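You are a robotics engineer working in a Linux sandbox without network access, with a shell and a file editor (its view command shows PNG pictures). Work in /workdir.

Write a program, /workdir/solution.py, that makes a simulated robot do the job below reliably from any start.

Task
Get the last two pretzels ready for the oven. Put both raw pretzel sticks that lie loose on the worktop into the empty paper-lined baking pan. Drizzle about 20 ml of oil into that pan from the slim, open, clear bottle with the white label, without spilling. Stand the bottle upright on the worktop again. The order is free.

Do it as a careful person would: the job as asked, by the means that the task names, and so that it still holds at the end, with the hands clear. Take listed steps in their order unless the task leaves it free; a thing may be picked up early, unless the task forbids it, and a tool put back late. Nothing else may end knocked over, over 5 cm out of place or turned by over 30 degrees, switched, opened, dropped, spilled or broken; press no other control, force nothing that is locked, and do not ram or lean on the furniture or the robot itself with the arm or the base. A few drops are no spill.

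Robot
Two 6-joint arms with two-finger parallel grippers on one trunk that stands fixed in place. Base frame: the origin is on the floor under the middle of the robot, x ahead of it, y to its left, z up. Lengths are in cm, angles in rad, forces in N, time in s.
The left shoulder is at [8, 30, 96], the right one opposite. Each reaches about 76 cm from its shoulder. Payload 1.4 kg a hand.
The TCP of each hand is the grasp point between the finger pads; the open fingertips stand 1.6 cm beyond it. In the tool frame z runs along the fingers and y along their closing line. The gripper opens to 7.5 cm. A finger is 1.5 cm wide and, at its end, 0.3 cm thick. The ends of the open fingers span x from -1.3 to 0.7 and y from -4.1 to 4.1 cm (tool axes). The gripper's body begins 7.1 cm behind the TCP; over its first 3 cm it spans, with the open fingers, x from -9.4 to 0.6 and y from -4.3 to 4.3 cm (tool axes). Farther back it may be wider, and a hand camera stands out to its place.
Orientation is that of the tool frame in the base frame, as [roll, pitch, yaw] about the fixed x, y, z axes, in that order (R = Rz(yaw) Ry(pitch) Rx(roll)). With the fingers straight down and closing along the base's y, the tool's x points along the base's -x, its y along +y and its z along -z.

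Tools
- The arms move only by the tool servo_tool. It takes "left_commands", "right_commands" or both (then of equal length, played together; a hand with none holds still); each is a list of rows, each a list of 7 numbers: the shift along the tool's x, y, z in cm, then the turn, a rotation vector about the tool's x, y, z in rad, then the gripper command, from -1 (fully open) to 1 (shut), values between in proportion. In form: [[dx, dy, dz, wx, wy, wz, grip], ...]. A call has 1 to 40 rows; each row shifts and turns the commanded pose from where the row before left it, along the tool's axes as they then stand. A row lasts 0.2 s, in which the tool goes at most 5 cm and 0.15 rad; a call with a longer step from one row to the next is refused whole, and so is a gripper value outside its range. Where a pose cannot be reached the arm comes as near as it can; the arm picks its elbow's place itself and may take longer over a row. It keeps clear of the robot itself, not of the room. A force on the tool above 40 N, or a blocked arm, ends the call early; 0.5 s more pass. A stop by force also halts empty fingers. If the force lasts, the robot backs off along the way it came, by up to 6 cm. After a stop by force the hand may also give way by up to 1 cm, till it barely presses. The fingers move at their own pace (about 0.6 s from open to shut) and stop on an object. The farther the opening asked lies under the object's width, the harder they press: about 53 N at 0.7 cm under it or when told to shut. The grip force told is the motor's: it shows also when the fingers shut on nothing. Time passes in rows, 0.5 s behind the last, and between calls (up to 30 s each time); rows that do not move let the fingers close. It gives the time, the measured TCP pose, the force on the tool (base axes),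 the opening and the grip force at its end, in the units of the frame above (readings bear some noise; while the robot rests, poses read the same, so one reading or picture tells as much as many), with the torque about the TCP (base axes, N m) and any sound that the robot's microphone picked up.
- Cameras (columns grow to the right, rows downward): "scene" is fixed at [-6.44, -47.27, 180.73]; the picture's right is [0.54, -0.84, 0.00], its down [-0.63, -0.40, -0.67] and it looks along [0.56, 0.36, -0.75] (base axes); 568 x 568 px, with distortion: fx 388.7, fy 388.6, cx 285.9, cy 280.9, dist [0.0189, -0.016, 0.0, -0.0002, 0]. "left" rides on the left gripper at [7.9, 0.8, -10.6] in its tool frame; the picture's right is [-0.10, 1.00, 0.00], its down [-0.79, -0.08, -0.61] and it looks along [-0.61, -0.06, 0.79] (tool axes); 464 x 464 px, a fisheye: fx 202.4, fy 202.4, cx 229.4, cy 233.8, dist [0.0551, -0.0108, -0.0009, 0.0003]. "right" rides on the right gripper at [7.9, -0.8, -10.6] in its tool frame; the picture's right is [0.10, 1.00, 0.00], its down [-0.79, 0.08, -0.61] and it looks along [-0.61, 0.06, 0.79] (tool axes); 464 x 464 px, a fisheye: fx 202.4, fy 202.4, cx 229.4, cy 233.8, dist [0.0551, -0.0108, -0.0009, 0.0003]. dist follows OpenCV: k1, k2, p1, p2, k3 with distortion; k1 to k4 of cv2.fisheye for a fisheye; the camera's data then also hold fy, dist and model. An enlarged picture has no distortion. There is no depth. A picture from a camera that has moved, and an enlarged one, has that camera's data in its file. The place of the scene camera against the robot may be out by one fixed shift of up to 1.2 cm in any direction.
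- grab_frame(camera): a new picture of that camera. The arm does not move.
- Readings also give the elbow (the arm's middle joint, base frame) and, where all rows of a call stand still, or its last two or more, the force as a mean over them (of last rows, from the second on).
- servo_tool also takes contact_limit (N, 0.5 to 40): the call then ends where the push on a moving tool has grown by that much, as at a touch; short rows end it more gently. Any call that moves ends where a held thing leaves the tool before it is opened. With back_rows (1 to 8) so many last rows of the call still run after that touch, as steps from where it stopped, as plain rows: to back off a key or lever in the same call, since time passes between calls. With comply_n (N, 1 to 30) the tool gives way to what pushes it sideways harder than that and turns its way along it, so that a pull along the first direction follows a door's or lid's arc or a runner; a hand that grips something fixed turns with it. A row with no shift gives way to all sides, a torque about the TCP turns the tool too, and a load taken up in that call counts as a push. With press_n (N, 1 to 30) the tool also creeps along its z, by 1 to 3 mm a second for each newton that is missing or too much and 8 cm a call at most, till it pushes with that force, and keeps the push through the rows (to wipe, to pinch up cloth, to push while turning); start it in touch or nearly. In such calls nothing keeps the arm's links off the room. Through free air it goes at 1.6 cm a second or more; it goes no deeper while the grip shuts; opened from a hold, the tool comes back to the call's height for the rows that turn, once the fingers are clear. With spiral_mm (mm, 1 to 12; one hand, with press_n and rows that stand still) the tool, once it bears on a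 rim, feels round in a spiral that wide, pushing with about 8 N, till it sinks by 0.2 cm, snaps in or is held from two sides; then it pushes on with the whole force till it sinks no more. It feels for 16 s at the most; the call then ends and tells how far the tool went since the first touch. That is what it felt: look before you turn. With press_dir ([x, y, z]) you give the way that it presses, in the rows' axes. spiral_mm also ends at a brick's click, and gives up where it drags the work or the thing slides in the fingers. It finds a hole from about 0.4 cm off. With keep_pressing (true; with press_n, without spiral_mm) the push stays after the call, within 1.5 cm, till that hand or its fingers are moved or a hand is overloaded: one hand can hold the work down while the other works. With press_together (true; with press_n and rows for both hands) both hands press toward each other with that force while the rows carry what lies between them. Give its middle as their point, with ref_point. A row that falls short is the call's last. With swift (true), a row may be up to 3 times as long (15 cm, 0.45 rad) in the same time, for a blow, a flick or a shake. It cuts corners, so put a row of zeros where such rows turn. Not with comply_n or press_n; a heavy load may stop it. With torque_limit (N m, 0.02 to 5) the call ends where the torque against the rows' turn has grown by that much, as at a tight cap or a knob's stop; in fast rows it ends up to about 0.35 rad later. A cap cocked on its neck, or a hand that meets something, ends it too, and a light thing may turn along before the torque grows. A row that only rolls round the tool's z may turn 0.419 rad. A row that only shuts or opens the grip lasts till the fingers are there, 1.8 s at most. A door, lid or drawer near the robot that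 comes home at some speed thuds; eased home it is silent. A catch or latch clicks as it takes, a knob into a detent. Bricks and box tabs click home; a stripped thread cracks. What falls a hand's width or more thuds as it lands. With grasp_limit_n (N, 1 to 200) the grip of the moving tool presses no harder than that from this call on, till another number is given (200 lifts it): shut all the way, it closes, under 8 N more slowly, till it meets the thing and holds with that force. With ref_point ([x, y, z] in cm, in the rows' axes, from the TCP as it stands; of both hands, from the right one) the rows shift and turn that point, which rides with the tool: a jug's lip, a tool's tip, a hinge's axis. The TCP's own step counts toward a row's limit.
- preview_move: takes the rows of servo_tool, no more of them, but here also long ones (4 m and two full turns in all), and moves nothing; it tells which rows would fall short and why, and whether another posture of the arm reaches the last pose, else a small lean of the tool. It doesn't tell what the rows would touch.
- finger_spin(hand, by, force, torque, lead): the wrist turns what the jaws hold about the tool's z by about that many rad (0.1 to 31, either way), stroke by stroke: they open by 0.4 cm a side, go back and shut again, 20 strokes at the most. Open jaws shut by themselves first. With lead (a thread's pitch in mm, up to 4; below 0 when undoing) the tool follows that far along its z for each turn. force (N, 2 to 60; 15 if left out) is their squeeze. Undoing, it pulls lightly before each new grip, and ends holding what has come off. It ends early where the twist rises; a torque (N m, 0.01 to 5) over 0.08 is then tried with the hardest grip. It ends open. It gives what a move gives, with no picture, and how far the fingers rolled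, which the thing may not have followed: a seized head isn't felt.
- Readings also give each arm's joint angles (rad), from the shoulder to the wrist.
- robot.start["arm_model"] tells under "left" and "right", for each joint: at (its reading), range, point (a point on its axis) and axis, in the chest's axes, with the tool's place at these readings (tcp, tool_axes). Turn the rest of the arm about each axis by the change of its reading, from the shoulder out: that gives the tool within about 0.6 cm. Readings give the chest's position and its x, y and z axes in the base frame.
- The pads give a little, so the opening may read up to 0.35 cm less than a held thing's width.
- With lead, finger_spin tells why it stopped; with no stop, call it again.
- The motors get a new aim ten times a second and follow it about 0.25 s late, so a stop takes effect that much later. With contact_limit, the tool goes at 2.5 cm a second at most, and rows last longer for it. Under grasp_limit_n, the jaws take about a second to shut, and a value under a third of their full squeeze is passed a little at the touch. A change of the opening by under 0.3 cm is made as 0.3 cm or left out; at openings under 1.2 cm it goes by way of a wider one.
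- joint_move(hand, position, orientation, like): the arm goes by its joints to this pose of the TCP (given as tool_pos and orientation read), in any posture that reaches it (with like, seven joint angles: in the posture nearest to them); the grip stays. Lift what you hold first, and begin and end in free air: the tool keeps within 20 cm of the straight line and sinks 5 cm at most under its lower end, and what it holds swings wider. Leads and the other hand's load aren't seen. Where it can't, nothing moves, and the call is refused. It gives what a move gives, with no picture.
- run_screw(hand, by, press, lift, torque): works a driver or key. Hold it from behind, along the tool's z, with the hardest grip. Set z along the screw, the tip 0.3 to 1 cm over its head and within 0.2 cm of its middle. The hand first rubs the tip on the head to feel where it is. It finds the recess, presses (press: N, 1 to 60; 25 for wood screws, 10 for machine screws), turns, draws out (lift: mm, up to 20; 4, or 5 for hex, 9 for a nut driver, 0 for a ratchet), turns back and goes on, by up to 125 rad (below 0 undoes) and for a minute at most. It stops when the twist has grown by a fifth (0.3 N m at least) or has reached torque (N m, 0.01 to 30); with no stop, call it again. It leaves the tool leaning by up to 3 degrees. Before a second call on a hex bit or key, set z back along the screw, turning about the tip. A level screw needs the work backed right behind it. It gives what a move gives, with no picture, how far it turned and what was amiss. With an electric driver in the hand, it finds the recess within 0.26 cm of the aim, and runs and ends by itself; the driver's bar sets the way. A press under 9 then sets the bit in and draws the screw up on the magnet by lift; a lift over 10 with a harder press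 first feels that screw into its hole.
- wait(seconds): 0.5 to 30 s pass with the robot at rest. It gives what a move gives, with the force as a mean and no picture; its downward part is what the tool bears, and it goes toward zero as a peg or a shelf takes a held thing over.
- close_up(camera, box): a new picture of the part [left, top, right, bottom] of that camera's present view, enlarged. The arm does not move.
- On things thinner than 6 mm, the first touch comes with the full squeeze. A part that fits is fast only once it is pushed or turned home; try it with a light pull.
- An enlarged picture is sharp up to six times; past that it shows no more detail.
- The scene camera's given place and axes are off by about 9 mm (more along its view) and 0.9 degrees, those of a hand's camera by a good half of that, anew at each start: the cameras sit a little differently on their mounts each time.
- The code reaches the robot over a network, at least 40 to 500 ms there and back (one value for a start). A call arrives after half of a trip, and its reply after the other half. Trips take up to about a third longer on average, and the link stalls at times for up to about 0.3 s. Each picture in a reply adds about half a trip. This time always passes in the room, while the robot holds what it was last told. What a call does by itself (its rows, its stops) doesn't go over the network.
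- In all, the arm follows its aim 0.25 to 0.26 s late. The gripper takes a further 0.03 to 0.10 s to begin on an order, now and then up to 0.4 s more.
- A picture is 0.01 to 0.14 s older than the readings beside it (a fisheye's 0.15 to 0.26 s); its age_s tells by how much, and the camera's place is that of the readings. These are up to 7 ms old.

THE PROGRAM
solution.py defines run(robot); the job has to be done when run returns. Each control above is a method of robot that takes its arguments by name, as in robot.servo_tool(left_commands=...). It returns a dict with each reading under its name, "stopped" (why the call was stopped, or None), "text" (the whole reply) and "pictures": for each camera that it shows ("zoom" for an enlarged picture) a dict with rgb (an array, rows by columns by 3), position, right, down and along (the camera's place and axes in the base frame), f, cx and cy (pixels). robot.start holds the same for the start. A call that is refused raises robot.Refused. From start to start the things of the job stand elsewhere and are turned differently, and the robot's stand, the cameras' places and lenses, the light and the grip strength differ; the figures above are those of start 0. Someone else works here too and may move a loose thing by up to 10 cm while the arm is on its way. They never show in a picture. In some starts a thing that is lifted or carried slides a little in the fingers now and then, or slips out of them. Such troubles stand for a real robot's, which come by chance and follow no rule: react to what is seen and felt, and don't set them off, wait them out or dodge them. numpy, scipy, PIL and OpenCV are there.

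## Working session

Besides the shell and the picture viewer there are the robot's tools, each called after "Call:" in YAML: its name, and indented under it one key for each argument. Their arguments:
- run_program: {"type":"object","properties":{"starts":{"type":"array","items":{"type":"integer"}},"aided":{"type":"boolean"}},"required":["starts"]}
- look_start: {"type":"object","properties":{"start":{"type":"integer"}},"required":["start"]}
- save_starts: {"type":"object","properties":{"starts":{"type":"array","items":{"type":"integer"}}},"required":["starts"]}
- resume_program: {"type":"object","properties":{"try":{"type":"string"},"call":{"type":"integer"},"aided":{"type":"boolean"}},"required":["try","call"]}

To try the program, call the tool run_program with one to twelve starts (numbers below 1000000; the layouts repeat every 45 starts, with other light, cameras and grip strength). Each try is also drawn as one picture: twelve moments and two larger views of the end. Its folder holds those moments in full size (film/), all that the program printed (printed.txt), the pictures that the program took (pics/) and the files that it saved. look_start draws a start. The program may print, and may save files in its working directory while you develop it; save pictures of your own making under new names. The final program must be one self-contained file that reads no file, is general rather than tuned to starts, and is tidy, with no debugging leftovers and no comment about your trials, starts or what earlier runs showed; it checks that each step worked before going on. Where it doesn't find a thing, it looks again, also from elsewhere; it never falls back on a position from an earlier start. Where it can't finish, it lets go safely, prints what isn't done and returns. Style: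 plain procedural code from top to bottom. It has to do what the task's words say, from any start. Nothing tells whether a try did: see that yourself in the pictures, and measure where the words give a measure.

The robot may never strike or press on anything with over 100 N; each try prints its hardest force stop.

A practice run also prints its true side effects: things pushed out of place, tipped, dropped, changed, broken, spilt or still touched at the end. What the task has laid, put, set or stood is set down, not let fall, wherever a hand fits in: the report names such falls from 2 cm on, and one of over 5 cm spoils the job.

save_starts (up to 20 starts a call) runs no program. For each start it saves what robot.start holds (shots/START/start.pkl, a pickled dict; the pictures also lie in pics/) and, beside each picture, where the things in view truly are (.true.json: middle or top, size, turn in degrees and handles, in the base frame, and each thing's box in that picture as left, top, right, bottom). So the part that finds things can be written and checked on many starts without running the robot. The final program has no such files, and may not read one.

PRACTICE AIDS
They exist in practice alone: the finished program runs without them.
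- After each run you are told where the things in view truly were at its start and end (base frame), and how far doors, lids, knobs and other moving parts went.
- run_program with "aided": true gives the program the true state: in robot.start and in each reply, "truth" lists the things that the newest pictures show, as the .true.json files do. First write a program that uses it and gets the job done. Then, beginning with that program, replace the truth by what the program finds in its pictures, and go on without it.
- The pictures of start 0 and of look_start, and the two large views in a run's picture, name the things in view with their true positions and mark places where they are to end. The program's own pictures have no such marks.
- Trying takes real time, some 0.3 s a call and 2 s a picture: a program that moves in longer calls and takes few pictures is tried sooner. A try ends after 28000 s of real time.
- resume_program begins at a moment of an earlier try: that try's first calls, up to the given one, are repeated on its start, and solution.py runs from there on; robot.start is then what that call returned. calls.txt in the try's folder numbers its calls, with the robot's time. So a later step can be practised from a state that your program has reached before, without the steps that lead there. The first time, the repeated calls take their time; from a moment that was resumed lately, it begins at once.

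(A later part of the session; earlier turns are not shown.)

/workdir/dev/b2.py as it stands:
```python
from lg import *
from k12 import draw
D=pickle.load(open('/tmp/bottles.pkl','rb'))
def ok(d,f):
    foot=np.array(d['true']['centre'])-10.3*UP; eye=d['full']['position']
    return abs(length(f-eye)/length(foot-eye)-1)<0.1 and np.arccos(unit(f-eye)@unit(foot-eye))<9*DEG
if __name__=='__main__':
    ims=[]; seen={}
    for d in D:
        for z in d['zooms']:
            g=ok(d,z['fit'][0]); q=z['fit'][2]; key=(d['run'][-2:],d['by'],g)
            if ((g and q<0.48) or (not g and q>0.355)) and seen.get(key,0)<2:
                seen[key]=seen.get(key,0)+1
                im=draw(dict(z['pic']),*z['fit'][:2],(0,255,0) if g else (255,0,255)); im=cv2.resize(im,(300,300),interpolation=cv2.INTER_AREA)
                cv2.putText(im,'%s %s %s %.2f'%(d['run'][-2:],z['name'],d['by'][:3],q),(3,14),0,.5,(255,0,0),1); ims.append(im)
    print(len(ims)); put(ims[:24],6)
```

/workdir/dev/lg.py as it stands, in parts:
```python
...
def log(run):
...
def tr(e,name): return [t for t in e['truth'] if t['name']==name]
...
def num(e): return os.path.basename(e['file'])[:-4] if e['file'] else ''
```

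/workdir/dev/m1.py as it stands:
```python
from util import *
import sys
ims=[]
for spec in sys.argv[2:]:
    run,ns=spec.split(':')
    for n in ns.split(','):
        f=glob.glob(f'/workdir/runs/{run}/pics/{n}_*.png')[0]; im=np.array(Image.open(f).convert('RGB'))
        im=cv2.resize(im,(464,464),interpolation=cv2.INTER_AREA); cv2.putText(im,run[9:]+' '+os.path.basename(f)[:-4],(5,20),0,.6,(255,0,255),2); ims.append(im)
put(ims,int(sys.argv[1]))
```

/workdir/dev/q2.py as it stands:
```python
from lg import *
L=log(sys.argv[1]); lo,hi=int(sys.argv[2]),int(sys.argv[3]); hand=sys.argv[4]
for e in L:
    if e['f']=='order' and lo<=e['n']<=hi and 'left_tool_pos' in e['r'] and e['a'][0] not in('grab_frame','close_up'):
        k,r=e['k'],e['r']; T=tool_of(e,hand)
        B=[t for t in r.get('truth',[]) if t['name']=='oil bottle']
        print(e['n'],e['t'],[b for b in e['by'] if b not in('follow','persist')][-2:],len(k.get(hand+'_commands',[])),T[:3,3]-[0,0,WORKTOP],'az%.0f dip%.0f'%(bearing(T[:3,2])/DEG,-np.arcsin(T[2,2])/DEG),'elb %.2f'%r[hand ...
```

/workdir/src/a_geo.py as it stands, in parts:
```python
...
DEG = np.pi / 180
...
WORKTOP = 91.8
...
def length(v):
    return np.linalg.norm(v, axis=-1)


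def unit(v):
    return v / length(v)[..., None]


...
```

Call:
run_program:
  starts: [64,63,60,65,66,58,90,95,96,72,74,87]
  aided: true

```text
start 64: the program ran to its end; ended at 146 s after 103 calls; force stops 0; side effects: none; picture: runs/016_start64/film.png
truly, at the start (base frame, cm): pretzel stick middle [30.6, 46.0, 92.8]; baking pan middle [58.8, 29.7, 92.7], turned -56.0 degrees; pretzel stick middle [38.9, 51.2, 92.9]; oil bottle middle [72.1, 0.4, 102.1], turned -33.0 degrees; worktop top [104.7, 7.1, 91.8], turned -45.0 degrees; gap cover strip middle [31.7, 67.4, 91.2], turned -45.0 degrees; utensil drawer middle [47.2, 48.1, 77.0], slid to 0.0 (shut 0.0, open 40.0); parchment sheet middle [59.0, 30.5, 92.7], its own corners [[34.7, 30.2, 93.9], [49.9, 8.2, 94.0], [83.1, 30.5, 94.0], [68.4, 52.8, 94.5]], 100% lying open
truly, at the end (base frame, cm): pretzel stick middle [65.7, 37.3, 93.5]; baking pan middle [58.8, 29.7, 92.7], turned -56.0 degrees; pretzel stick middle [54.5, 24.2, 93.4]; oil bottle middle [72.4, 0.7, 102.1], turned -33.0 degrees; worktop top [104.7, 7.1, 91.8], turned -45.0 degrees; parchment sheet middle [59.3, 30.0, 92.7], its own corners [[35.3, 29.8, 94.3], [50.2, 7.5, 93.7], [83.4, 30.4, 93.9], [68.2, 52.4, 94.5]], 100% lying open
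truly, parts that move: utensil drawer slides from 0 (shut) to 400 (open) mm: 0 at the start, 0 to 0 on the way, 0 at the end; corn starch box flap turns from 0 (shut) to 170 (open) degrees: 100 at the start, 100 to 100 on the way, 100 at the end; right front burner knob turns from 0 (shut) to 290 (open) degrees: 0 at the start, 0 to 0 on the way, 0 at the end; cutlery drawer slides from 0 (shut) to 400 (open) mm: 0 at the start, 0 to 0 on the way, 0 at the end; baking soda box flap turns from 0 (shut) to 170 (open) degrees: 84 at the start, 84 to 84 on the way, 84 at the end
Sticks laid in the pan: 2. Oil poured: 20.0 ml.
real 768 s

start 63: the program ran to its end; ended at 187 s after 137 calls; force stops 0; side effects: oil bottle tipped; spilled 5 ml or g; something was spilt; picture: runs/016_start63/film.png
truly, at the start (base frame, cm): pretzel stick middle [49.2, 5.9, 92.8]; baking pan middle [61.0, -23.0, 92.7], turned -90.0 degrees; pretzel stick middle [58.7, 3.7, 92.9]; oil bottle middle [45.9, -48.6, 102.1], turned 176.0 degrees; parchment sheet middle [61.6, -22.4, 92.7], its own corners [[41.3, -9.1, 94.0], [41.5, -35.8, 93.9], [81.7, -35.9, 94.0], [81.7, -9.1, 94.6]], 99% lying open; gap cover strip middle [65.1, 20.2, 91.2], turned -90.0 degrees; cutlery drawer middle [62.5, -52.2, 77.0], slid to 0.0 (shut 0.0, open 40.0); utensil drawer middle [62.4, -4.4, 77.0], slid to 0.0 (shut 0.0, open 40.0); oil bottle cap middle [57.0, -65.0, 92.5], turned -90.0 degrees; oven door middle [39.9, 59.6, 57.2], turned to -0.0 degrees (shut 0.0, open 88.0)
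truly, at the end (base frame, cm): pretzel stick middle [54.9, -31.5, 93.3]; baking pan middle [61.0, -23.0, 92.7], turned -90.0 degrees; pretzel stick middle [60.0, -19.0, 93.5]; oil bottle middle [46.8, -61.1, 94.8], turned -175.0 degrees; worktop top [74.0, -74.0, 91.8], turned -90.0 degrees; parchment sheet middle [60.1, -22.4, 92.9], its own corners [[41.0, -7.5, 94.8], [39.7, -34.2, 95.5], [79.3, -37.3, 93.7], [81.1, -10.6, 94.3]], 99% lying open
truly, parts that move: cutlery drawer slides from 0 (shut) to 400 (open) mm: 0 at the start, 0 to 0 on the way, 0 at the end; utensil drawer slides from 0 (shut) to 400 (open) mm: 0 at the start, 0 to 0 on the way, 0 at the end; oven door turns from 0 (shut) to 88 (open) degrees: -0 at the start, -0 to -0 on the way, -0 at the end; baking soda box flap turns from 0 (shut) to 170 (open) degrees: 84 at the start, 84 to 84 on the way, 84 at the end; right front burner knob turns from 0 (shut) to 290 (open) degrees: 0 at the start, 0 to 0 on the way, 0 at the end; corn starch box flap turns from 0 (shut) to 170 (open) degrees: 100 at the start, 100 to 100 on the way, 100 at the end
Sticks laid in the pan: 2. Oil poured: 0.0 ml.
Not done: about 20 ml of oil are still missing.
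real 936 s

start 60: the program ran to its end; ended at 151 s after 96 calls; force stops 0; side effects: none; picture: runs/016_start60/film.png
truly, at the start (base frame, cm): pretzel stick middle [39.2, 25.9, 92.8]; baking pan middle [48.6, -0.5, 92.7], turned -83.0 degrees; pretzel stick middle [48.7, 23.7, 92.9]; oil bottle middle [45.7, -23.7, 102.1], turned -5.0 degrees; worktop top [64.0, -54.0, 91.8], turned -90.0 degrees; oil bottle cap middle [47.0, -45.0, 92.5], turned -90.0 degrees; gap cover strip middle [55.1, 40.2, 91.2], turned -90.0 degrees; parchment sheet middle [49.1, 0.1, 92.7], its own corners [[27.5, 11.1, 94.1], [30.7, -15.4, 93.9], [70.6, -10.9, 94.0], [67.6, 15.7, 94.6]], 100% lying open; utensil drawer middle [52.4, 15.6, 77.0], slid to 0.0 (shut 0.0, open 40.0); pastry brush middle [60.0, -47.0, 92.4], turned -86.0 degrees; cutlery drawer middle [52.5, -32.2, 77.0], slid to 0.0 (shut 0.0, open 40.0)
truly, at the end (base frame, cm): pretzel stick middle [38.7, -2.8, 93.3]; baking pan middle [48.6, -0.5, 92.7], turned -83.0 degrees; pretzel stick middle [52.3, 2.4, 93.4]; oil bottle middle [46.6, -23.7, 102.1], turned -5.0 degrees; worktop top [64.0, -54.0, 91.8], turned -90.0 degrees; oil bottle cap middle [47.0, -45.0, 92.5], turned -90.0 degrees; gap cover strip middle [55.1, 40.2, 91.2], turned -90.0 degrees; parchment sheet middle [48.3, 0.5, 92.7], its own corners [[27.0, 11.2, 94.8], [30.3, -15.4, 94.2], [70.0, -10.2, 93.9], [66.7, 16.3, 94.3]], 99% lying open
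truly, parts that move: utensil drawer slides from 0 (shut) to 400 (open) mm: 0 at the start, 0 to 0 on the way, 0 at the end; cutlery drawer slides from 0 (shut) to 400 (open) mm: 0 at the start, 0 to 0 on the way, 0 at the end; baking soda box flap turns from 0 (shut) to 170 (open) degrees: 84 at the start, 84 to 84 on the way, 84 at the end; corn starch box flap turns from 0 (shut) to 170 (open) degrees: 100 at the start, 100 to 100 on the way, 100 at the end
Sticks laid in the pan: 2. Oil poured: 20.0 ml.
real 634 s

start 65: the program ran to its end; ended at 131 s after 98 calls; force stops 0; side effects: none; picture: runs/016_start65/film.png
truly, at the start (base frame, cm): pretzel stick middle [39.2, 25.9, 92.8]; baking pan middle [48.1, -6.6, 92.7], turned 96.0 degrees; pretzel stick middle [48.7, 23.7, 92.9]; oil bottle middle [46.3, -36.2, 102.1], turned -136.0 degrees; worktop top [64.0, -54.0, 91.8], turned -90.0 degrees; oil bottle cap middle [47.0, -45.0, 92.5], turned -90.0 degrees; gap cover strip middle [55.1, 40.2, 91.2], turned -90.0 degrees; utensil drawer middle [52.4, 15.6, 77.0], slid to 0.0 (shut 0.0, open 40.0); pastry brush middle [60.0, -47.0, 92.4], turned -86.0 degrees; cutlery drawer middle [52.5, -32.2, 77.0], slid to 0.0 (shut 0.0, open 40.0); parchment sheet middle [47.6, -7.2, 92.7], its own corners [[69.1, -18.4, 93.9], [66.1, 8.1, 94.0], [26.3, 4.2, 94.0], [28.8, -22.5, 94.6]], 100% lying open
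truly, at the end (base frame, cm): pretzel stick middle [36.8, -8.6, 93.3]; baking pan middle [48.1, -6.6, 92.7], turned 96.0 degrees; pretzel stick middle [51.5, -3.0, 93.4]; oil bottle middle [47.2, -36.1, 102.1], turned -137.0 degrees; worktop top [64.0, -54.0, 91.8], turned -90.0 degrees; oil bottle cap middle [47.0, -45.0, 92.5], turned -90.0 degrees; parchment sheet middle [45.8, -7.4, 93.0], its own corners [[68.2, -16.2, 93.8], [62.6, 10.0, 93.8], [24.5, 1.8, 95.9], [28.9, -24.5, 95.0]], 97% lying open; gap cover strip middle [55.1, 40.2, 91.2], turned -90.0 degrees
truly, parts that move: utensil drawer slides from 0 (shut) to 400 (open) mm: 0 at the start, 0 to 0 on the way, 0 at the end; cutlery drawer slides from 0 (shut) to 400 (open) mm: 0 at the start, 0 to 0 on the way, 0 at the end; corn starch box flap turns from 0 (shut) to 170 (open) degrees: 100 at the start, 100 to 100 on the way, 100 at the end; baking soda box flap turns from 0 (shut) to 170 (open) degrees: 84 at the start, 84 to 84 on the way, 84 at the end
Sticks laid in the pan: 2. Oil poured: 20.0 ml.
real 706 s

start 66: the program ran to its end; ended at 144 s after 97 calls; force stops 0; side effects: none; picture: runs/016_start66/film.png
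truly, at the start (base frame, cm): pretzel stick middle [44.2, 10.9, 92.8]; baking pan middle [51.4, -18.8, 92.7], turned -102.0 degrees; pretzel stick middle [53.7, 8.7, 92.9]; oil bottle middle [50.6, -50.0, 102.1], turned 76.0 degrees; worktop top [69.0, -69.0, 91.8], turned -90.0 degrees; parchment sheet middle [52.1, -18.4, 92.7], its own corners [[35.0, -1.1, 94.0], [29.8, -27.3, 94.0], [69.0, -35.6, 94.0], [74.6, -9.5, 94.6]], 100% lying open; cutlery drawer middle [57.5, -47.2, 77.0], slid to 0.0 (shut 0.0, open 40.0); oil bottle cap middle [52.0, -60.0, 92.5], turned -90.0 degrees; ramekin middle [71.0, -45.0, 94.1], turned -90.0 degrees; gap cover strip middle [60.1, 25.2, 91.2], turned -90.0 degrees; pastry brush middle [65.0, -62.0, 92.4], turned -86.0 degrees
truly, at the end (base frame, cm): pretzel stick middle [55.5, -17.3, 93.3]; baking pan middle [51.4, -18.8, 92.7], turned -102.0 degrees; pretzel stick middle [39.6, -18.1, 93.4]; oil bottle middle [51.5, -50.2, 102.1], turned 76.0 degrees; worktop top [69.0, -69.0, 91.8], turned -90.0 degrees; parchment sheet middle [50.6, -18.0, 92.7], its own corners [[34.3, -0.7, 94.8], [28.6, -26.9, 95.0], [67.3, -35.4, 93.9], [73.2, -9.3, 94.1]], 99% lying open; gap cover strip middle [60.1, 25.2, 91.2], turned -90.0 degrees; hood light switch middle [53.6, 44.1, 151.4], turned to 10.0 degrees (shut -10.0, open 10.0)
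truly, parts that move: cutlery drawer slides from 0 (shut) to 400 (open) mm: 0 at the start, 0 to 0 on the way, 0 at the end; hood light switch turns from -10 (shut) to 10 (open) degrees: 10 at the start, 10 to 10 on the way, 10 at the end; utensil drawer slides from 0 (shut) to 400 (open) mm: 0 at the start, 0 to 0 on the way, 0 at the end; corn starch box flap turns from 0 (shut) to 170 (open) degrees: 100 at the start, 100 to 100 on the way, 100 at the end; baking soda box flap turns from 0 (shut) to 170 (open) degrees: 84 at the start, 84 to 84 on the way, 84 at the end
Sticks laid in the pan: 2. Oil poured: 20.0 ml.
real 722 s

start 58: the program ran to its end; ended at 189 s after 136 calls; force stops 0; side effects: oil bottle tipped; something was spilt; picture: runs/016_start58/film.png
truly, at the start (base frame, cm): pretzel stick middle [39.2, 25.9, 92.8]; baking pan middle [51.0, -3.0, 92.7], turned -90.0 degrees; pretzel stick middle [48.7, 23.7, 92.9]; oil bottle middle [42.6, -32.0, 102.1], turned 3.0 degrees; worktop top [64.0, -54.0, 91.8], turned -90.0 degrees; oil bottle cap middle [47.0, -45.0, 92.5], turned -90.0 degrees; gap cover strip middle [55.1, 40.2, 91.2], turned -90.0 degrees; utensil drawer middle [52.4, 15.6, 77.0], slid to 0.0 (shut 0.0, open 40.0); pastry brush middle [60.0, -47.0, 92.4], turned -86.0 degrees; parchment sheet middle [51.6, -2.4, 92.7], its own corners [[31.3, 10.9, 94.0], [31.5, -15.8, 93.9], [71.7, -15.9, 94.0], [71.7, 10.9, 94.6]], 99% lying open; cutlery drawer middle [52.5, -32.2, 77.0], slid to 0.0 (shut 0.0, open 40.0)
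truly, at the end (base frame, cm): pretzel stick middle [40.7, -3.3, 93.3]; baking pan middle [51.0, -3.0, 92.7], turned -90.0 degrees; pretzel stick middle [57.2, 2.6, 93.4]; oil bottle middle [41.9, -45.2, 94.8], turned 13.0 degrees; worktop top [64.0, -54.0, 91.8], turned -90.0 degrees; gap cover strip middle [55.1, 40.2, 91.2], turned -90.0 degrees; parchment sheet middle [50.8, -3.9, 92.8], its own corners [[31.4, 9.9, 94.3], [30.3, -16.8, 93.8], [70.9, -17.6, 93.5], [70.9, 9.2, 94.4]], 99% lying open
truly, parts that move: utensil drawer slides from 0 (shut) to 400 (open) mm: 0 at the start, 0 to 0 on the way, 0 at the end; cutlery drawer slides from 0 (shut) to 400 (open) mm: 0 at the start, 0 to 0 on the way, 0 at the end; corn starch box flap turns from 0 (shut) to 170 (open) degrees: 100 at the start, 100 to 100 on the way, 100 at the end; baking soda box flap turns from 0 (shut) to 170 (open) degrees: 84 at the start, 84 to 84 on the way, 84 at the end
Sticks laid in the pan: 2. Oil poured: 0.0 ml.
Not done: about 20 ml of oil are still missing.
real 939 s

start 90: the program ran to its end; ended at 193 s after 109 calls; force stops 0; side effects: none; picture: runs/016_start90/film.png
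truly, at the start (base frame, cm): pretzel stick middle [49.2, 5.9, 92.8]; baking pan middle [58.0, -24.7, 92.7], turned 0.0 degrees; pretzel stick middle [58.7, 3.7, 92.9]; oil bottle middle [56.6, -57.0, 102.1], turned 109.0 degrees; worktop top [74.0, -74.0, 91.8], turned -90.0 degrees; parchment sheet middle [57.4, -24.1, 92.7], its own corners [[44.1, -44.4, 94.0], [70.9, -44.1, 93.9], [70.8, -4.0, 94.0], [44.0, -4.0, 94.6]], 99% lying open; gap cover strip middle [65.1, 20.2, 91.2], turned -90.0 degrees; cutlery drawer middle [62.5, -52.2, 77.0], slid to 0.0 (shut 0.0, open 40.0); utensil drawer middle [62.4, -4.4, 77.0], slid to 0.0 (shut 0.0, open 40.0); oil bottle cap middle [57.0, -65.0, 92.5], turned -90.0 degrees; oven door middle [39.9, 59.6, 57.2], turned to -0.0 degrees (shut 0.0, open 88.0)
truly, at the end (base frame, cm): pretzel stick middle [57.1, -26.4, 93.3]; baking pan middle [58.0, -24.7, 92.7], turned 0.0 degrees; pretzel stick middle [57.6, -37.5, 93.5]; oil bottle middle [57.3, -57.2, 102.1], turned 109.0 degrees; worktop top [74.0, -74.0, 91.8], turned -90.0 degrees; parchment sheet middle [56.6, -24.1, 92.9], its own corners [[43.8, -44.3, 94.5], [70.4, -43.9, 93.8], [69.2, -3.5, 94.0], [43.7, -4.2, 95.8]], 95% lying open
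truly, parts that move: cutlery drawer slides from 0 (shut) to 400 (open) mm: 0 at the start, 0 to 0 on the way, 0 at the end; utensil drawer slides from 0 (shut) to 400 (open) mm: 0 at the start, 0 to 0 on the way, 0 at the end; oven door turns from 0 (shut) to 88 (open) degrees: -0 at the start, -0 to -0 on the way, -0 at the end; baking soda box flap turns from 0 (shut) to 170 (open) degrees: 84 at the start, 84 to 84 on the way, 84 at the end; right front burner knob turns from 0 (shut) to 290 (open) degrees: 0 at the start, 0 to 0 on the way, 0 at the end; corn starch box flap turns from 0 (shut) to 170 (open) degrees: 100 at the start, 100 to 100 on the way, 100 at the end
Sticks laid in the pan: 2. Oil poured: 20.0 ml.
real 770 s

start 95: the program ran to its end; ended at 171 s after 101 calls; force stops 0; side effects: none; picture: runs/016_start95/film.png
truly, at the start (base frame, cm): pretzel stick middle [49.2, 5.9, 92.8]; baking pan middle [61.0, -23.0, 92.7], turned -90.0 degrees; pretzel stick middle [58.7, 3.7, 92.9]; oil bottle middle [51.9, -55.0, 102.1], turned 135.0 degrees; worktop top [74.0, -74.0, 91.8], turned -90.0 degrees; parchment sheet middle [61.6, -22.4, 92.7], its own corners [[41.3, -9.1, 94.0], [41.5, -35.8, 93.9], [81.7, -35.9, 94.0], [81.7, -9.1, 94.6]], 99% lying open; gap cover strip middle [65.1, 20.2, 91.2], turned -90.0 degrees; cutlery drawer middle [62.5, -52.2, 77.0], slid to 0.0 (shut 0.0, open 40.0); utensil drawer middle [62.4, -4.4, 77.0], slid to 0.0 (shut 0.0, open 40.0); oven door middle [39.9, 59.6, 57.2], turned to -0.0 degrees (shut 0.0, open 88.0); oil bottle cap middle [57.0, -65.0, 92.5], turned -90.0 degrees
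truly, at the end (base frame, cm): pretzel stick middle [54.0, -20.7, 93.3]; baking pan middle [61.0, -23.0, 92.7], turned -90.0 degrees; pretzel stick middle [56.4, -32.7, 93.5]; oil bottle middle [52.3, -55.5, 102.1], turned 135.0 degrees; worktop top [74.0, -74.0, 91.8], turned -90.0 degrees; parchment sheet middle [59.6, -22.3, 92.7], its own corners [[40.9, -8.5, 95.5], [40.0, -35.3, 95.6], [79.7, -35.9, 93.0], [80.0, -9.2, 94.2]], 97% lying open
truly, parts that move: cutlery drawer slides from 0 (shut) to 400 (open) mm: 0 at the start, 0 to 0 on the way, 0 at the end; utensil drawer slides from 0 (shut) to 400 (open) mm: 0 at the start, 0 to 0 on the way, 0 at the end; oven door turns from 0 (shut) to 88 (open) degrees: -0 at the start, -0 to -0 on the way, -0 at the end; corn starch box flap turns from 0 (shut) to 170 (open) degrees: 100 at the start, 100 to 100 on the way, 100 at the end; baking soda box flap turns from 0 (shut) to 170 (open) degrees: 84 at the start, 84 to 84 on the way, 84 at the end; right front burner knob turns from 0 (shut) to 290 (open) degrees: 0 at the start, 0 to 0 on the way, 0 at the end
Sticks laid in the pan: 2. Oil poured: 20.0 ml.
real 760 s

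start 96: the program ran to its end; ended at 177 s after 109 calls; force stops 0; side effects: none; picture: runs/016_start96/film.png
truly, at the start (base frame, cm): pretzel stick middle [49.2, 15.9, 92.8]; baking pan middle [61.0, -13.0, 92.7], turned -90.0 degrees; pretzel stick middle [58.7, 13.7, 92.9]; oil bottle middle [44.9, -33.0, 102.1], turned -19.0 degrees; worktop top [74.0, -64.0, 91.8], turned -90.0 degrees; parchment sheet middle [61.6, -12.4, 92.7], its own corners [[41.3, 0.9, 94.0], [41.5, -25.8, 93.9], [81.7, -25.9, 94.0], [81.7, 0.9, 94.6]], 99% lying open; gap cover strip middle [65.1, 30.2, 91.2], turned -90.0 degrees; cutlery drawer middle [62.5, -42.2, 77.0], slid to 0.0 (shut 0.0, open 40.0); oil bottle cap middle [57.0, -55.0, 92.5], turned -90.0 degrees; utensil drawer middle [62.4, 5.6, 77.0], slid to 0.0 (shut 0.0, open 40.0)
truly, at the end (base frame, cm): pretzel stick middle [51.8, -13.4, 93.3]; baking pan middle [61.0, -13.0, 92.7], turned -90.0 degrees; pretzel stick middle [59.8, -6.7, 93.5]; oil bottle middle [45.8, -32.9, 102.1], turned -18.0 degrees; worktop top [74.0, -64.0, 91.8], turned -90.0 degrees
truly, parts that move: cutlery drawer slides from 0 (shut) to 400 (open) mm: 0 at the start, 0 to 0 on the way, 0 at the end; utensil drawer slides from 0 (shut) to 400 (open) mm: 0 at the start, 0 to 0 on the way, 0 at the end; corn starch box flap turns from 0 (shut) to 170 (open) degrees: 100 at the start, 100 to 100 on the way, 100 at the end; baking soda box flap turns from 0 (shut) to 170 (open) degrees: 84 at the start, 84 to 84 on the way, 84 at the end
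Sticks laid in the pan: 2. Oil poured: 20.0 ml.
real 735 s

start 72: the program ran to its end; ended at 182 s after 100 calls; force stops 0; side effects: none; picture: runs/016_start72/film.png
truly, at the start (base frame, cm): pretzel stick middle [49.2, 5.9, 92.8]; baking pan middle [61.0, -23.0, 92.7], turned -90.0 degrees; pretzel stick middle [58.7, 3.7, 92.9]; oil bottle middle [65.3, -48.2, 102.1], turned 6.0 degrees; worktop top [74.0, -74.0, 91.8], turned -90.0 degrees; parchment sheet middle [61.6, -22.4, 92.7], its own corners [[41.3, -9.1, 94.0], [41.5, -35.8, 93.9], [81.7, -35.9, 94.0], [81.7, -9.1, 94.6]], 99% lying open; gap cover strip middle [65.1, 20.2, 91.2], turned -90.0 degrees; cutlery drawer middle [62.5, -52.2, 77.0], slid to 0.0 (shut 0.0, open 40.0); utensil drawer middle [62.4, -4.4, 77.0], slid to 0.0 (shut 0.0, open 40.0); oil bottle cap middle [57.0, -65.0, 92.5], turned -90.0 degrees; oven door middle [39.9, 59.6, 57.2], turned to -0.0 degrees (shut 0.0, open 88.0)
truly, at the end (base frame, cm): pretzel stick middle [58.0, -31.2, 93.4]; baking pan middle [61.0, -23.0, 92.7], turned -90.0 degrees; pretzel stick middle [61.3, -21.2, 93.5]; oil bottle middle [66.0, -48.3, 102.1], turned 2.0 degrees; worktop top [74.0, -74.0, 91.8], turned -90.0 degrees
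truly, parts that move: cutlery drawer slides from 0 (shut) to 400 (open) mm: 0 at the start, 0 to 0 on the way, 0 at the end; utensil drawer slides from 0 (shut) to 400 (open) mm: 0 at the start, 0 to 0 on the way, 0 at the end; oven door turns from 0 (shut) to 88 (open) degrees: -0 at the start, -0 to -0 on the way, -0 at the end; corn starch box flap turns from 0 (shut) to 170 (open) degrees: 100 at the start, 100 to 100 on the way, 100 at the end; baking soda box flap turns from 0 (shut) to 170 (open) degrees: 84 at the start, 84 to 84 on the way, 84 at the end
Sticks laid in the pan: 2. Oil poured: 20.0 ml.
real 850 s

start 74: the program ran to its end; ended at 155 s after 100 calls; force stops 0; side effects: none; picture: runs/016_start74/film.png
truly, at the start (base frame, cm): pretzel stick middle [49.2, 15.9, 92.8]; baking pan middle [61.0, -13.0, 92.7], turned -90.0 degrees; pretzel stick middle [58.7, 13.7, 92.9]; oil bottle middle [49.2, -35.0, 102.1], turned -23.0 degrees; worktop top [74.0, -64.0, 91.8], turned -90.0 degrees; gap cover strip middle [65.1, 30.2, 91.2], turned -90.0 degrees; parchment sheet middle [61.6, -12.4, 92.7], its own corners [[41.3, 0.9, 94.0], [41.5, -25.8, 93.9], [81.7, -25.9, 94.0], [81.7, 0.9, 94.6]], 99% lying open; cutlery drawer middle [62.5, -42.2, 77.0], slid to 0.0 (shut 0.0, open 40.0); oil bottle cap middle [57.0, -55.0, 92.5], turned -90.0 degrees; utensil drawer middle [62.4, 5.6, 77.0], slid to 0.0 (shut 0.0, open 40.0)
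truly, at the end (base frame, cm): pretzel stick middle [50.6, -14.8, 93.3]; baking pan middle [61.0, -13.0, 92.7], turned -90.0 degrees; pretzel stick middle [58.7, -13.1, 93.4]; oil bottle middle [49.9, -34.8, 102.1], turned -23.0 degrees; worktop top [74.0, -64.0, 91.8], turned -90.0 degrees
truly, parts that move: cutlery drawer slides from 0 (shut) to 400 (open) mm: 0 at the start, 0 to 0 on the way, 0 at the end; utensil drawer slides from 0 (shut) to 400 (open) mm: 0 at the start, 0 to 0 on the way, 0 at the end; baking soda box flap turns from 0 (shut) to 170 (open) degrees: 84 at the start, 84 to 84 on the way, 84 at the end; corn starch box flap turns from 0 (shut) to 170 (open) degrees: 100 at the start, 100 to 100 on the way, 100 at the end
Sticks laid in the pan: 2. Oil poured: 20.0 ml.
real 686 s

start 87: the program ran to its end; ended at 168 s after 101 calls; force stops 0; side effects: none; picture: runs/016_start87/film.png
truly, at the start (base frame, cm): pretzel stick middle [49.2, -4.1, 92.8]; baking pan middle [58.0, -33.6, 92.7], turned 96.0 degrees; pretzel stick middle [58.7, -6.3, 92.9]; oil bottle middle [46.8, -64.4, 102.1], turned -178.0 degrees; worktop top [74.0, -84.0, 91.8], turned -90.0 degrees; parchment sheet middle [57.5, -34.2, 92.7], its own corners [[79.2, -45.1, 93.9], [75.9, -18.6, 93.9], [36.0, -23.1, 94.0], [39.0, -49.7, 94.6]], 100% lying open; gap cover strip middle [65.1, 10.2, 91.2], turned -90.0 degrees
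truly, at the end (base frame, cm): pretzel stick middle [55.5, -37.1, 93.3]; baking pan middle [58.0, -33.6, 92.7], turned 96.0 degrees; pretzel stick middle [51.7, -27.7, 93.4]; oil bottle middle [47.5, -64.9, 102.1], turned -177.0 degrees; worktop top [74.0, -84.0, 91.8], turned -90.0 degrees; parchment sheet middle [55.9, -33.5, 92.7], its own corners [[77.4, -44.8, 93.2], [74.9, -18.3, 93.3], [34.5, -22.1, 94.6], [38.2, -48.6, 95.4]], 99% lying open; hood light switch middle [58.6, 29.1, 151.4], turned to 10.0 degrees (shut -10.0, open 10.0); hood fan switch middle [58.6, 35.6, 151.4], turned to -10.0 degrees (shut -10.0, open 10.0)
truly, parts that move: utensil drawer slides from 0 (shut) to 400 (open) mm: 0 at the start, 0 to 0 on the way, 0 at the end; corn starch box flap turns from 0 (shut) to 170 (open) degrees: 100 at the start, 100 to 100 on the way, 100 at the end; cutlery drawer slides from 0 (shut) to 400 (open) mm: 0 at the start, 0 to 0 on the way, 0 at the end; baking soda box flap turns from 0 (shut) to 170 (open) degrees: 84 at the start, 84 to 84 on the way, 84 at the end; right front burner knob turns from 0 (shut) to 290 (open) degrees: 0 at the start, 0 to 0 on the way, 0 at the end; hood fan switch turns from -10 (shut) to 10 (open) degrees: -10 at the start, -10 to -10 on the way, -10 at the end; hood light switch turns from -10 (shut) to 10 (open) degrees: 10 at the start, 10 to 10 on the way, 10 at the end
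Sticks laid in the pan: 2. Oil poured: 20.0 ml.
real 794 s
```

```bash
cd /workdir/dev && export OMP_NUM_THREADS=1; for s in 63 58; do python3 tl.py 016_start$s bBo 90 400 | cut -c1-170 | head -14; done; python3 q2.py 016_start63 72 95 right | cut -c1-220;  python3 q2.py 016_start58 72 95 right | cut -c1-220
```

```text
== 016_start63
 61 103.3 no loose; laid 2
 66 106.5 sight locate_bottle 078_right err [-0.  -1.1  2.1] lean [-2.7  0.5] q [0.68, 0.67, 0.54]
 70 113.2 sight close_in 085_right err [-0.7 -0.6  1.8] lean [-2.7  0.5] q [0.67]
 73 117.8 sight close_in 089_right  q []
 74 120.1 close_in None
 74 120.1 take_bottle None
 79 123.4 sight locate_bottle 093_right  q [0.41]
 80 123.4 sight locate_bottle 094_left err [  8.2 -14.2  -1.3] lean [-0.1 -0. ] q [0.9]
 84 132.5 sight close_in 101_right err [9.3 5.  6.5] lean [ 1.5 -3.1] q [0.43]
 85 135.3 close_in None
 89 137.6 sight close_in 106_right  q [0.31]
 90 139.7 close_in None
 90 139.7 take_bottle None
== 016_start58
 57 100.7 no loose; laid 2
 62 104.0 sight locate_bottle 074_right err [3.3 0.4 0.3] lean [1.7 1.7] q [0.54, 0.2, 0.23, 0.61, 0.54]
 68 110.5 sight close_in 081_right err [-0.8  0.7  2.3] lean [-2.6  3.5] q [0.54, 0.56, 0.58]
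 69 114.7 close_in None
 73 116.9 sight close_in 089_right err [-0.5  0.8  2.3] lean [-2.9  3.8] q [0.7]
 76 121.8 sight close_in 093_right  q []
 77 123.8 close_in None
 77 123.8 take_bottle None
 81 126.9 sight locate_bottle 097_right  q []
 81 126.9 sight locate_bottle 098_left  q []
 83 126.9 sight locate_bottle 097_right  q [0.19, 0.34]
 86 126.9 sight locate_bottle 098_left err [14.4 -6.   3.2] lean [ 6.4 -0.8] q [0.56, 0.36, 0.28]
 92 137.9 sight close_in 108_right err [6.2 1.8 6.9] lean [-0.3 -0.1] q [0.54, 0.33, 0.31]
72 117.8 ['close_in', 'glide'] 1 [ 39.5 -47.5   8.1] az-16 dip18 elb 2.52 o7.49 f0 [-3.6, 2.7, -3.2] ([45.9, -48.6, 102.1], 0) 
74 120.1 ['back_away', 'glide'] 5 [ 34.1 -45.9  12.8] az-16 dip17 elb 2.50 o7.49 f0 [1.7, 1.0, -3.1] ([45.9, -48.6, 102.1], 0) 
75 123.4 ['survey', 'travel'] 13 [ 27.1 -23.8  27.8] az15 dip40 elb 1.45 o7.49 f0 [-0.1, -0.7, -1.3] ([45.9, -48.6, 102.1], 0) 
81 128.0 ['make_room', 'travel'] 0 [ 27.1 -23.8  27.8] az15 dip40 elb 1.44 o7.49 f0 [-0.4, -0.6, -2.4] ([45.9, -48.6, 102.1], 0) 
82 132.5 ['close_in', 'travel'] 19 [ 44.2 -56.4  12.5] az-34 dip20 elb 2.09 o7.49 f0 [1.2, 1.4, 2.3] ([46.8, -61.1, 94.8], 90) 
85 135.3 ['back_away', 'glide'] 1 [ 44.4 -56.4  11.8] az-34 dip20 elb 2.10 o7.49 f0 [-0.4, 1.5, 1.9] ([46.8, -61.1, 94.8], 90) 
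86 136.3 ['make_room', 'travel'] 0 [ 44.3 -56.4  11.8] az-34 dip20 elb 2.10 o7.49 f0 [-0.3, 0.1, 1.6] ([46.8, -61.1, 94.8], 90) 
87 137.6 ['close_in', 'travel'] 3 [ 45.6 -50.7  11.4] az-28 dip20 elb 2.18 o7.49 f0 [3.6, -2.4, 1.7] ([46.8, -61.1, 94.8], 90) 
90 139.7 ['back_away', 'glide'] 1 [ 45.5 -50.5  12. ] az-28 dip20 elb 2.18 o7.49 f0 [1.0, -2.1, -2.1] ([46.8, -61.1, 94.8], 90) 
91 143.4 ['survey', 'travel'] 15 [ 20.5 -46.4  27.6] az-48 dip40 elb 1.46 o7.49 f0 [-0.8, -1.1, -1.8] ([46.8, -61.1, 94.8], 90) 
74 120.9 ['close_in', 'glide'] 6 [ 35.5 -31.    8.8] az-3 dip18 elb 2.71 o7.50 f0 [-0.4, -1.6, 2.2] ([42.6, -32.0, 102.1], 0) 
75 121.8 ['close_in', 'glide'] 1 [ 36.3 -31.    8.3] az-3 dip18 elb 2.71 o7.50 f0 [-1.5, -2.0, 2.0] ([42.6, -32.0, 102.1], 0) 
77 123.8 ['back_away', 'glide'] 5 [ 30.4 -30.7  12.4] az-3 dip17 elb 2.62 o7.50 f0 [-0.2, -2.1, -4.2] ([42.6, -32.0, 102.1], 0) 
78 126.9 ['survey', 'travel'] 12 [ 22.7 -15.6  28.1] az40 dip39 elb 1.43 o7.50 f0 [0.2, -0.9, -2.2] ([42.6, -32.0, 102.1], 0) 
87 134.1 ['make_room', 'travel'] 0 [ 22.7 -15.5  28.2] az40 dip39 elb 1.43 o7.50 f0 [0.6, -1.4, -3.3] ([42.6, -32.0, 102.1], 0) 
88 137.9 ['close_in', 'travel'] 15 [ 43.3 -35.2  12.3] az-7 dip20 elb 2.37 o7.50 f0 [0.4, 0.8, 2.1] ([41.9, -45.2, 94.8], 90) 
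93 141.9 ['back_away', 'glide'] 1 [ 43.4 -35.4  11.7] az-8 dip20 elb 2.38 o7.50 f0 [-1.2, -0.1, 0.8] ([41.9, -45.2, 94.8], 90) 
94 142.9 ['make_room', 'travel'] 0 [ 43.4 -35.4  11.7] az-8 dip20 elb 2.38 o7.50 f0 [-1.4, 0.2, 1.4] ([41.9, -45.2, 94.8], 90) 
95 144.4 ['close_in', 'travel'] 4 [ 36.9 -39.7  11.9] az-17 dip19 elb 2.50 o7.50 f0 [3.4, 0.2, 0.7] ([41.9, -45.2, 94.8], 90) 
```

```bash
cd /workdir/dev && ls ../runs/016_start63/pics/*.png | xargs -n1 basename | sed -n 26,45p | tr '\n' ' '; ls ../runs/016_start58/pics/*.png | xargs -n1 basename | sed -n 26,50p | tr '\n' ' '; python3 m1.py 4 016_start63:089,093,094,097 016_start58:093,097,098,102
```

```text
078_right.png 079_left.png 080_scene.png 081_zoom.png 085_right.png 086_zoom.png 089_right.png 093_right.png 094_left.png 095_scene.png 096_zoom.png 097_zoom.png 101_right.png 102_zoom.png 106_right.png 107_zoom.png 111_right.png 112_left.png 113_scene.png 114_zoom.png 075_left.png 076_scene.png 077_zoom.png 081_right.png 082_zoom.png 083_zoom.png 084_zoom.png 089_right.png 090_zoom.png 093_right.png 097_right.png 098_left.png 099_scene.png 100_zoom.png 101_zoom.png 102_zoom.png 103_zoom.png 104_zoom.png 108_right.png 109_zoom.png 110_zoom.png 111_zoom.png 115_right.png 116_zoom.png 120_right.png 
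```

View /tmp/m.png

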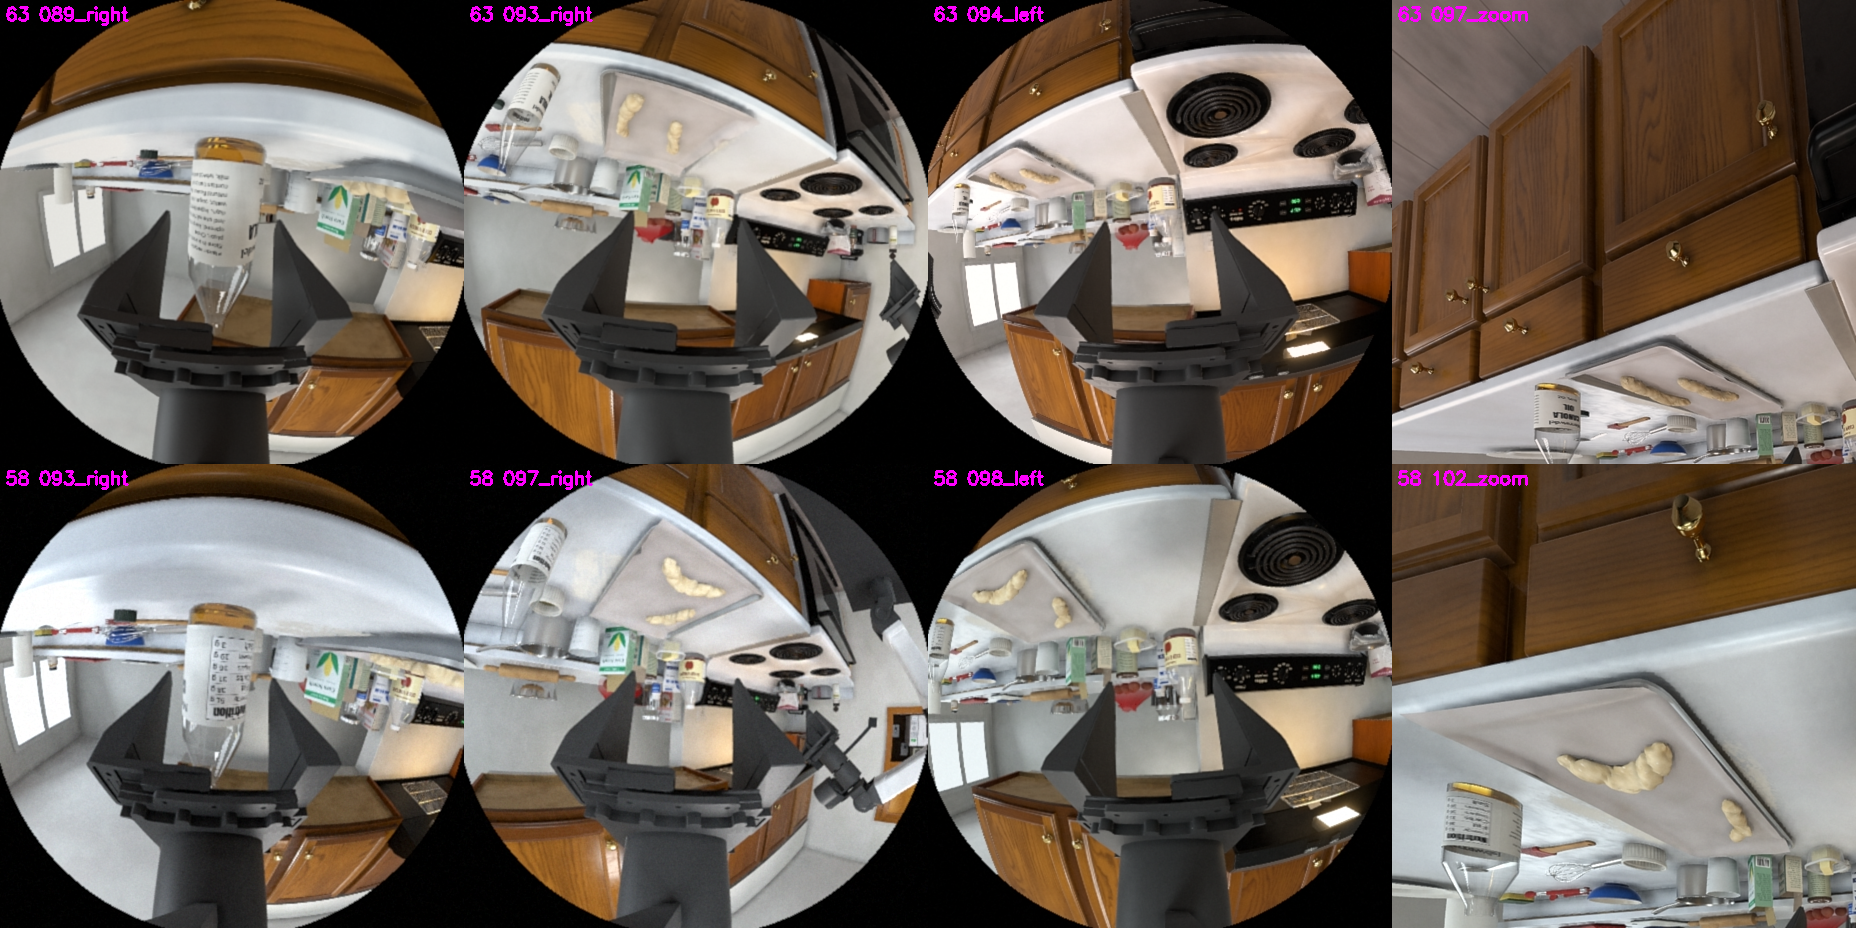

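```bash
cd /workdir/dev && export OMP_NUM_THREADS=1; cat > q3.py <<'EOF'
from lg import *
for run,lo,hi in (('016_start63',70,80),('016_start58',73,86)):
  for e in log(run):
    if lo<=e['n']<=hi and e['f'] in('fit_bottle','find_bottles'):
        t=tr(e,'oil bottle'); p=e['pic']; c=np.array(t[0]['centre'])-[0,0,10.3] if t else np.zeros(3); eye=p['position']
        if e['f']=='fit_bottle': print(run[9:],num(e),e['by'][-1],'f%.0f'%p['f'],'d true %.0f from %.0f to %.0f'%(length(c-eye),length(e['a'][1]-eye),length(e['r'][0]-eye)),e['r'][0]-c,'q%.2f'%e['r'][2],'off %.0f'%(np.arccos(unit(c-eye)@p['along'])/DEG))
        else: print(run[9:],num(e),'find',len(e['r']),'eye z %.1f'%(eye[2]-WORKTOP))
EOF
python3 q3.py; cat > mv2.py <<'EOF'
from lg import *
# jumps of loose things while no hand is near
for run in sorted(d.split('/')[-2] for d in glob.glob('/workdir/runs/%s/log.pkl'%sys.argv[1])):
    last={}
    for e in log(run):
        if e['f'] not in('order','start'): continue
        for t in e['r'].get('truth',[]):
            n=t['name']; c=np.array(t['centre'])
            if n=='pretzel stick':
                old=last.setdefault(n,[]); 
                if len(old)>=2 and min(length(c-o) for o in old)>2 and c[2]<93.1: print(run,e['n'],n,c,e['by'][-4:-2])
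                if not old or min(length(c-o) for o in old)>0.5: old.append(c)
                continue
            if n in last and length(c-last[n])>2.5 and abs(c[2]-last[n][2])<0.3 and n!='parchment sheet' and (n!='oil bottle' or c[2]<102.4): print(run,e['n'],n,last[n],c,e['by'][-4:-2])
            last[n]=c
EOF
python3 mv2.py '01[256]_*' | head -20
```

```text
63 086_zoom sight_bottle f586 d true 26 from 26 to 26 [-0.2 -0.7  1.9] q0.67 off 35
63 089_right find_bottles f202 d true 19 from 7 to 6 [-12.7   3.6   0.5] q0.27 off 31
63 089_right find 1 eye z 3.6
63 093_right find_bottles f202 d true 47 from 55 to 46 [-0.6  1.1  0.5] q0.75 off 60
63 093_right find 1 eye z 28.1
63 096_zoom sight_bottle f305 d true 47 from 46 to 47 [0.3 0.8 0.1] q0.41 off 60
63 094_left find_bottles f202 d true 89 from 85 to 90 [ 2.2 -1.3  2.9] q0.71 off 56
63 094_left find_bottles f202 d true 89 from 105 to 106 [ 13.9 -12.5  -5.2] q0.37 off 56
63 094_left find 2 eye z 28.1
63 097_zoom sight_bottle f214 d true 89 from 90 to 104 [  8.2 -14.2  -1.3] q0.90 off 56
58 090_zoom sight_bottle f597 d true 27 from 26 to 26 [0.1 0.1 2.4] q0.70 off 37
58 093_right find 0 eye z 3.9
58 097_right find 0 eye z 28.8
58 098_left find 0 eye z 28.3
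58 097_right find_bottles f202 d true 42 from 57 to 55 [20.6  5.8  8.7] q0.34 off 66
58 097_right find_bottles f202 d true 42 from 130 to 123 [  2.3 121.7  -3.5] q0.39 off 66
58 097_right find 2 eye z 28.8
58 100_zoom sight_bottle f849 d true 42 from 123 to 113 [  1.  111.9  -2.1] q0.19 off 66
58 101_zoom sight_bottle f521 d true 42 from 55 to 56 [21.3  5.7  8.7] q0.34 off 66
58 098_left find_bottles f202 d true 74 from 91 to 86 [18.7 -4.6  1.5] q0.42 off 63
58 098_left find_bottles f202 d true 74 from 100 to 94 [ 17.2 -15.5   1.8] q0.42 off 63
58 098_left find_bottles f202 d true 74 from 59 to 61 [  4.7 104.2  -0.6] q0.36 off 63
58 098_left find 3 eye z 28.3
58 102_zoom sight_bottle f214 d true 74 from 94 to 84 [13.3 -5.9  3.3] q0.56 off 63
58 103_zoom sight_bottle f432 d true 74 from 86 to 91 [22.5 -7.2 -0.3] q0.36 off 63
58 104_zoom sight_bottle f275 d true 74 from 61 to 50 [-0.2 95.8  3.5] q0.28 off 63Traceback (most recent call last):
  File "/workdir/dev/mv2.py", line 8, in <module>
    n=t['name']; c=np.array(t['centre'])
                            ~^^^^^^^^^^
KeyError: 'centre'
```

```bash
cd /workdir/dev && export OMP_NUM_THREADS=1; sed -i "s/n=t\['name'\]; c=np.array(t\['centre'\])/n=t['name']; c=np.array(t.get('centre',[0,0,0]))/" mv2.py; python3 mv2.py '01[256]_*' | head -12; cat b5.py | head -50; cat b7.py | head -40
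```

```text
012_start45 9 butter piece [90.2 -1.6 93.6] [87.3 -3.1 93.7] ['lay_sticks', 'move_stick']
012_start45 10 butter piece [90.2 -1.6 93.6] [87.3 -3.1 93.7] ['line_up', 'travel']
012_start45 11 butter piece [90.2 -1.6 93.6] [87.3 -3.1 93.7] ['lay_sticks', 'move_stick']
012_start45 12 butter piece [90.2 -1.6 93.6] [87.3 -3.1 93.7] ['line_up', 'glide']
012_start45 13 butter piece [90.2 -1.6 93.6] [87.3 -3.1 93.7] ['lay_sticks', 'move_stick']
012_start45 14 butter piece [90.2 -1.6 93.6] [87.3 -3.1 93.7] ['pick_stick', 'glide']
012_start45 15 butter piece [90.2 -1.6 93.6] [87.3 -3.1 93.7] ['feel_worktop', 'glide']
012_start45 16 butter piece [90.2 -1.6 93.6] [87.3 -3.1 93.7] ['pick_stick', 'feel_worktop']
012_start45 17 butter piece [90.2 -1.6 93.6] [87.3 -3.1 93.7] ['pick_stick', 'glide']
012_start45 18 butter piece [90.2 -1.6 93.6] [87.3 -3.1 93.7] ['feel_worktop', 'glide']
012_start45 19 butter piece [90.2 -1.6 93.6] [87.3 -3.1 93.7] ['pick_stick', 'feel_worktop']
012_start45 20 butter piece [90.2 -1.6 93.6] [87.3 -3.1 93.7] ['lay_sticks', 'move_stick']
from b2 import *
R=pickle.load(open('/tmp/b3.pkl','rb')); ims=[]; B=[]
for d,r in zip(D,R):
    foot=np.array(d['true']['centre'])-10.3*UP
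    if r['F'] and not ok(d,r['F'][0][0]): B.append((r['F'][0][2],d,d['full'],r['F'][0],d['name'],foot))
    for z,x in zip(d['zooms'],r['Z']):
        if not ok(d,x[0][0]) and x[0][2]>0.45: B.append((x[0][2]+1,d,z['pic'],x[0],z['name'],foot))
for q,d,p,f,name,foot in sorted(B,key=lambda b:-b[0])[:24]:
    im=draw(dict(p),*f[:2],(255,0,255))
    if q<1:
        c=np.clip(project(p,f[0]+4*UP)[0],75,464-75).astype(int); im=im[c[1]-75:c[1]+75,c[0]-75:c[0]+75]
    im=cv2.resize(im,(300,300),interpolation=cv2.INTER_AREA if q>1 else cv2.INTER_CUBIC)
    cv2.putText(im,'%s %s %s %.2f'%(d['run'][2:3]+d['run'][-3:],name,d['by'][:3],f[2]),(3,14),0,.5,(255,0,0),1); cv2.putText(im,'%s d%.0f'%(f[0]-foot,length(foot-p['position'])),(3,290),0,.5,(255,0,0),1); ims.append(im)
put(ims,6)
from b2 import *
import time
def work(i):
    d=D[i]; t=time.time(); F=find_bottles(d['full'],d['near']); out=dict(F=F,Z=[]); out['t']=time.time()-t
    for z in d['zooms']:
        p=z['pic']; C=[f for f in F if project(p,f[0]+np.array([[0,0,0.],[0,0,5]]))[1].all()]
        g=C[0] if C else z['guess']
        out['Z'].append((fit_bottle(p,g[0],g[1],(0.3,0.12,0.05)),[0],bool(C)))
    return out
if __name__=='__main__':
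    from multiprocessing import Pool
    R=Pool(2).map(work,range(len(D))); pickle.dump(R,open('/tmp/b3.pkl','wb'))
    E=[]
    for d,r in zip(D,R):
        for z,x in zip(d['zooms'],r['Z']):
            if d['by']=='close_in' and ok(d,x[0][0]) and ok(d,z['fit'][0]) and z['fit'][2]>0.46: E.append([*(x[0][0]-z['fit'][0]),*((x[0][1]-z['fit'][1])[:2]/DEG)])
    print('new-old',np.round(np.percentile(E,[0,5,50,95,100],axis=0),2).tolist())Traceback (most recent call last):
  File "/workdir/dev/mv2.py", line 14, in <module>
    if n in last and length(c-last[n])>2.5 and abs(c[2]-last[n][2])<0.3 and n!='parchment sheet' and (n!='oil bottle' or c[2]<102.4): print(run,e['n'],n,last[n],c,e['by'][-4:-2])
                                                                                                                                      ~~~~~^^^^^^^^^^^^^^^^^^^^^^^^^^^^^^^^^^^^^^^
BrokenPipeError: [Errno 32] Broken pipe
```

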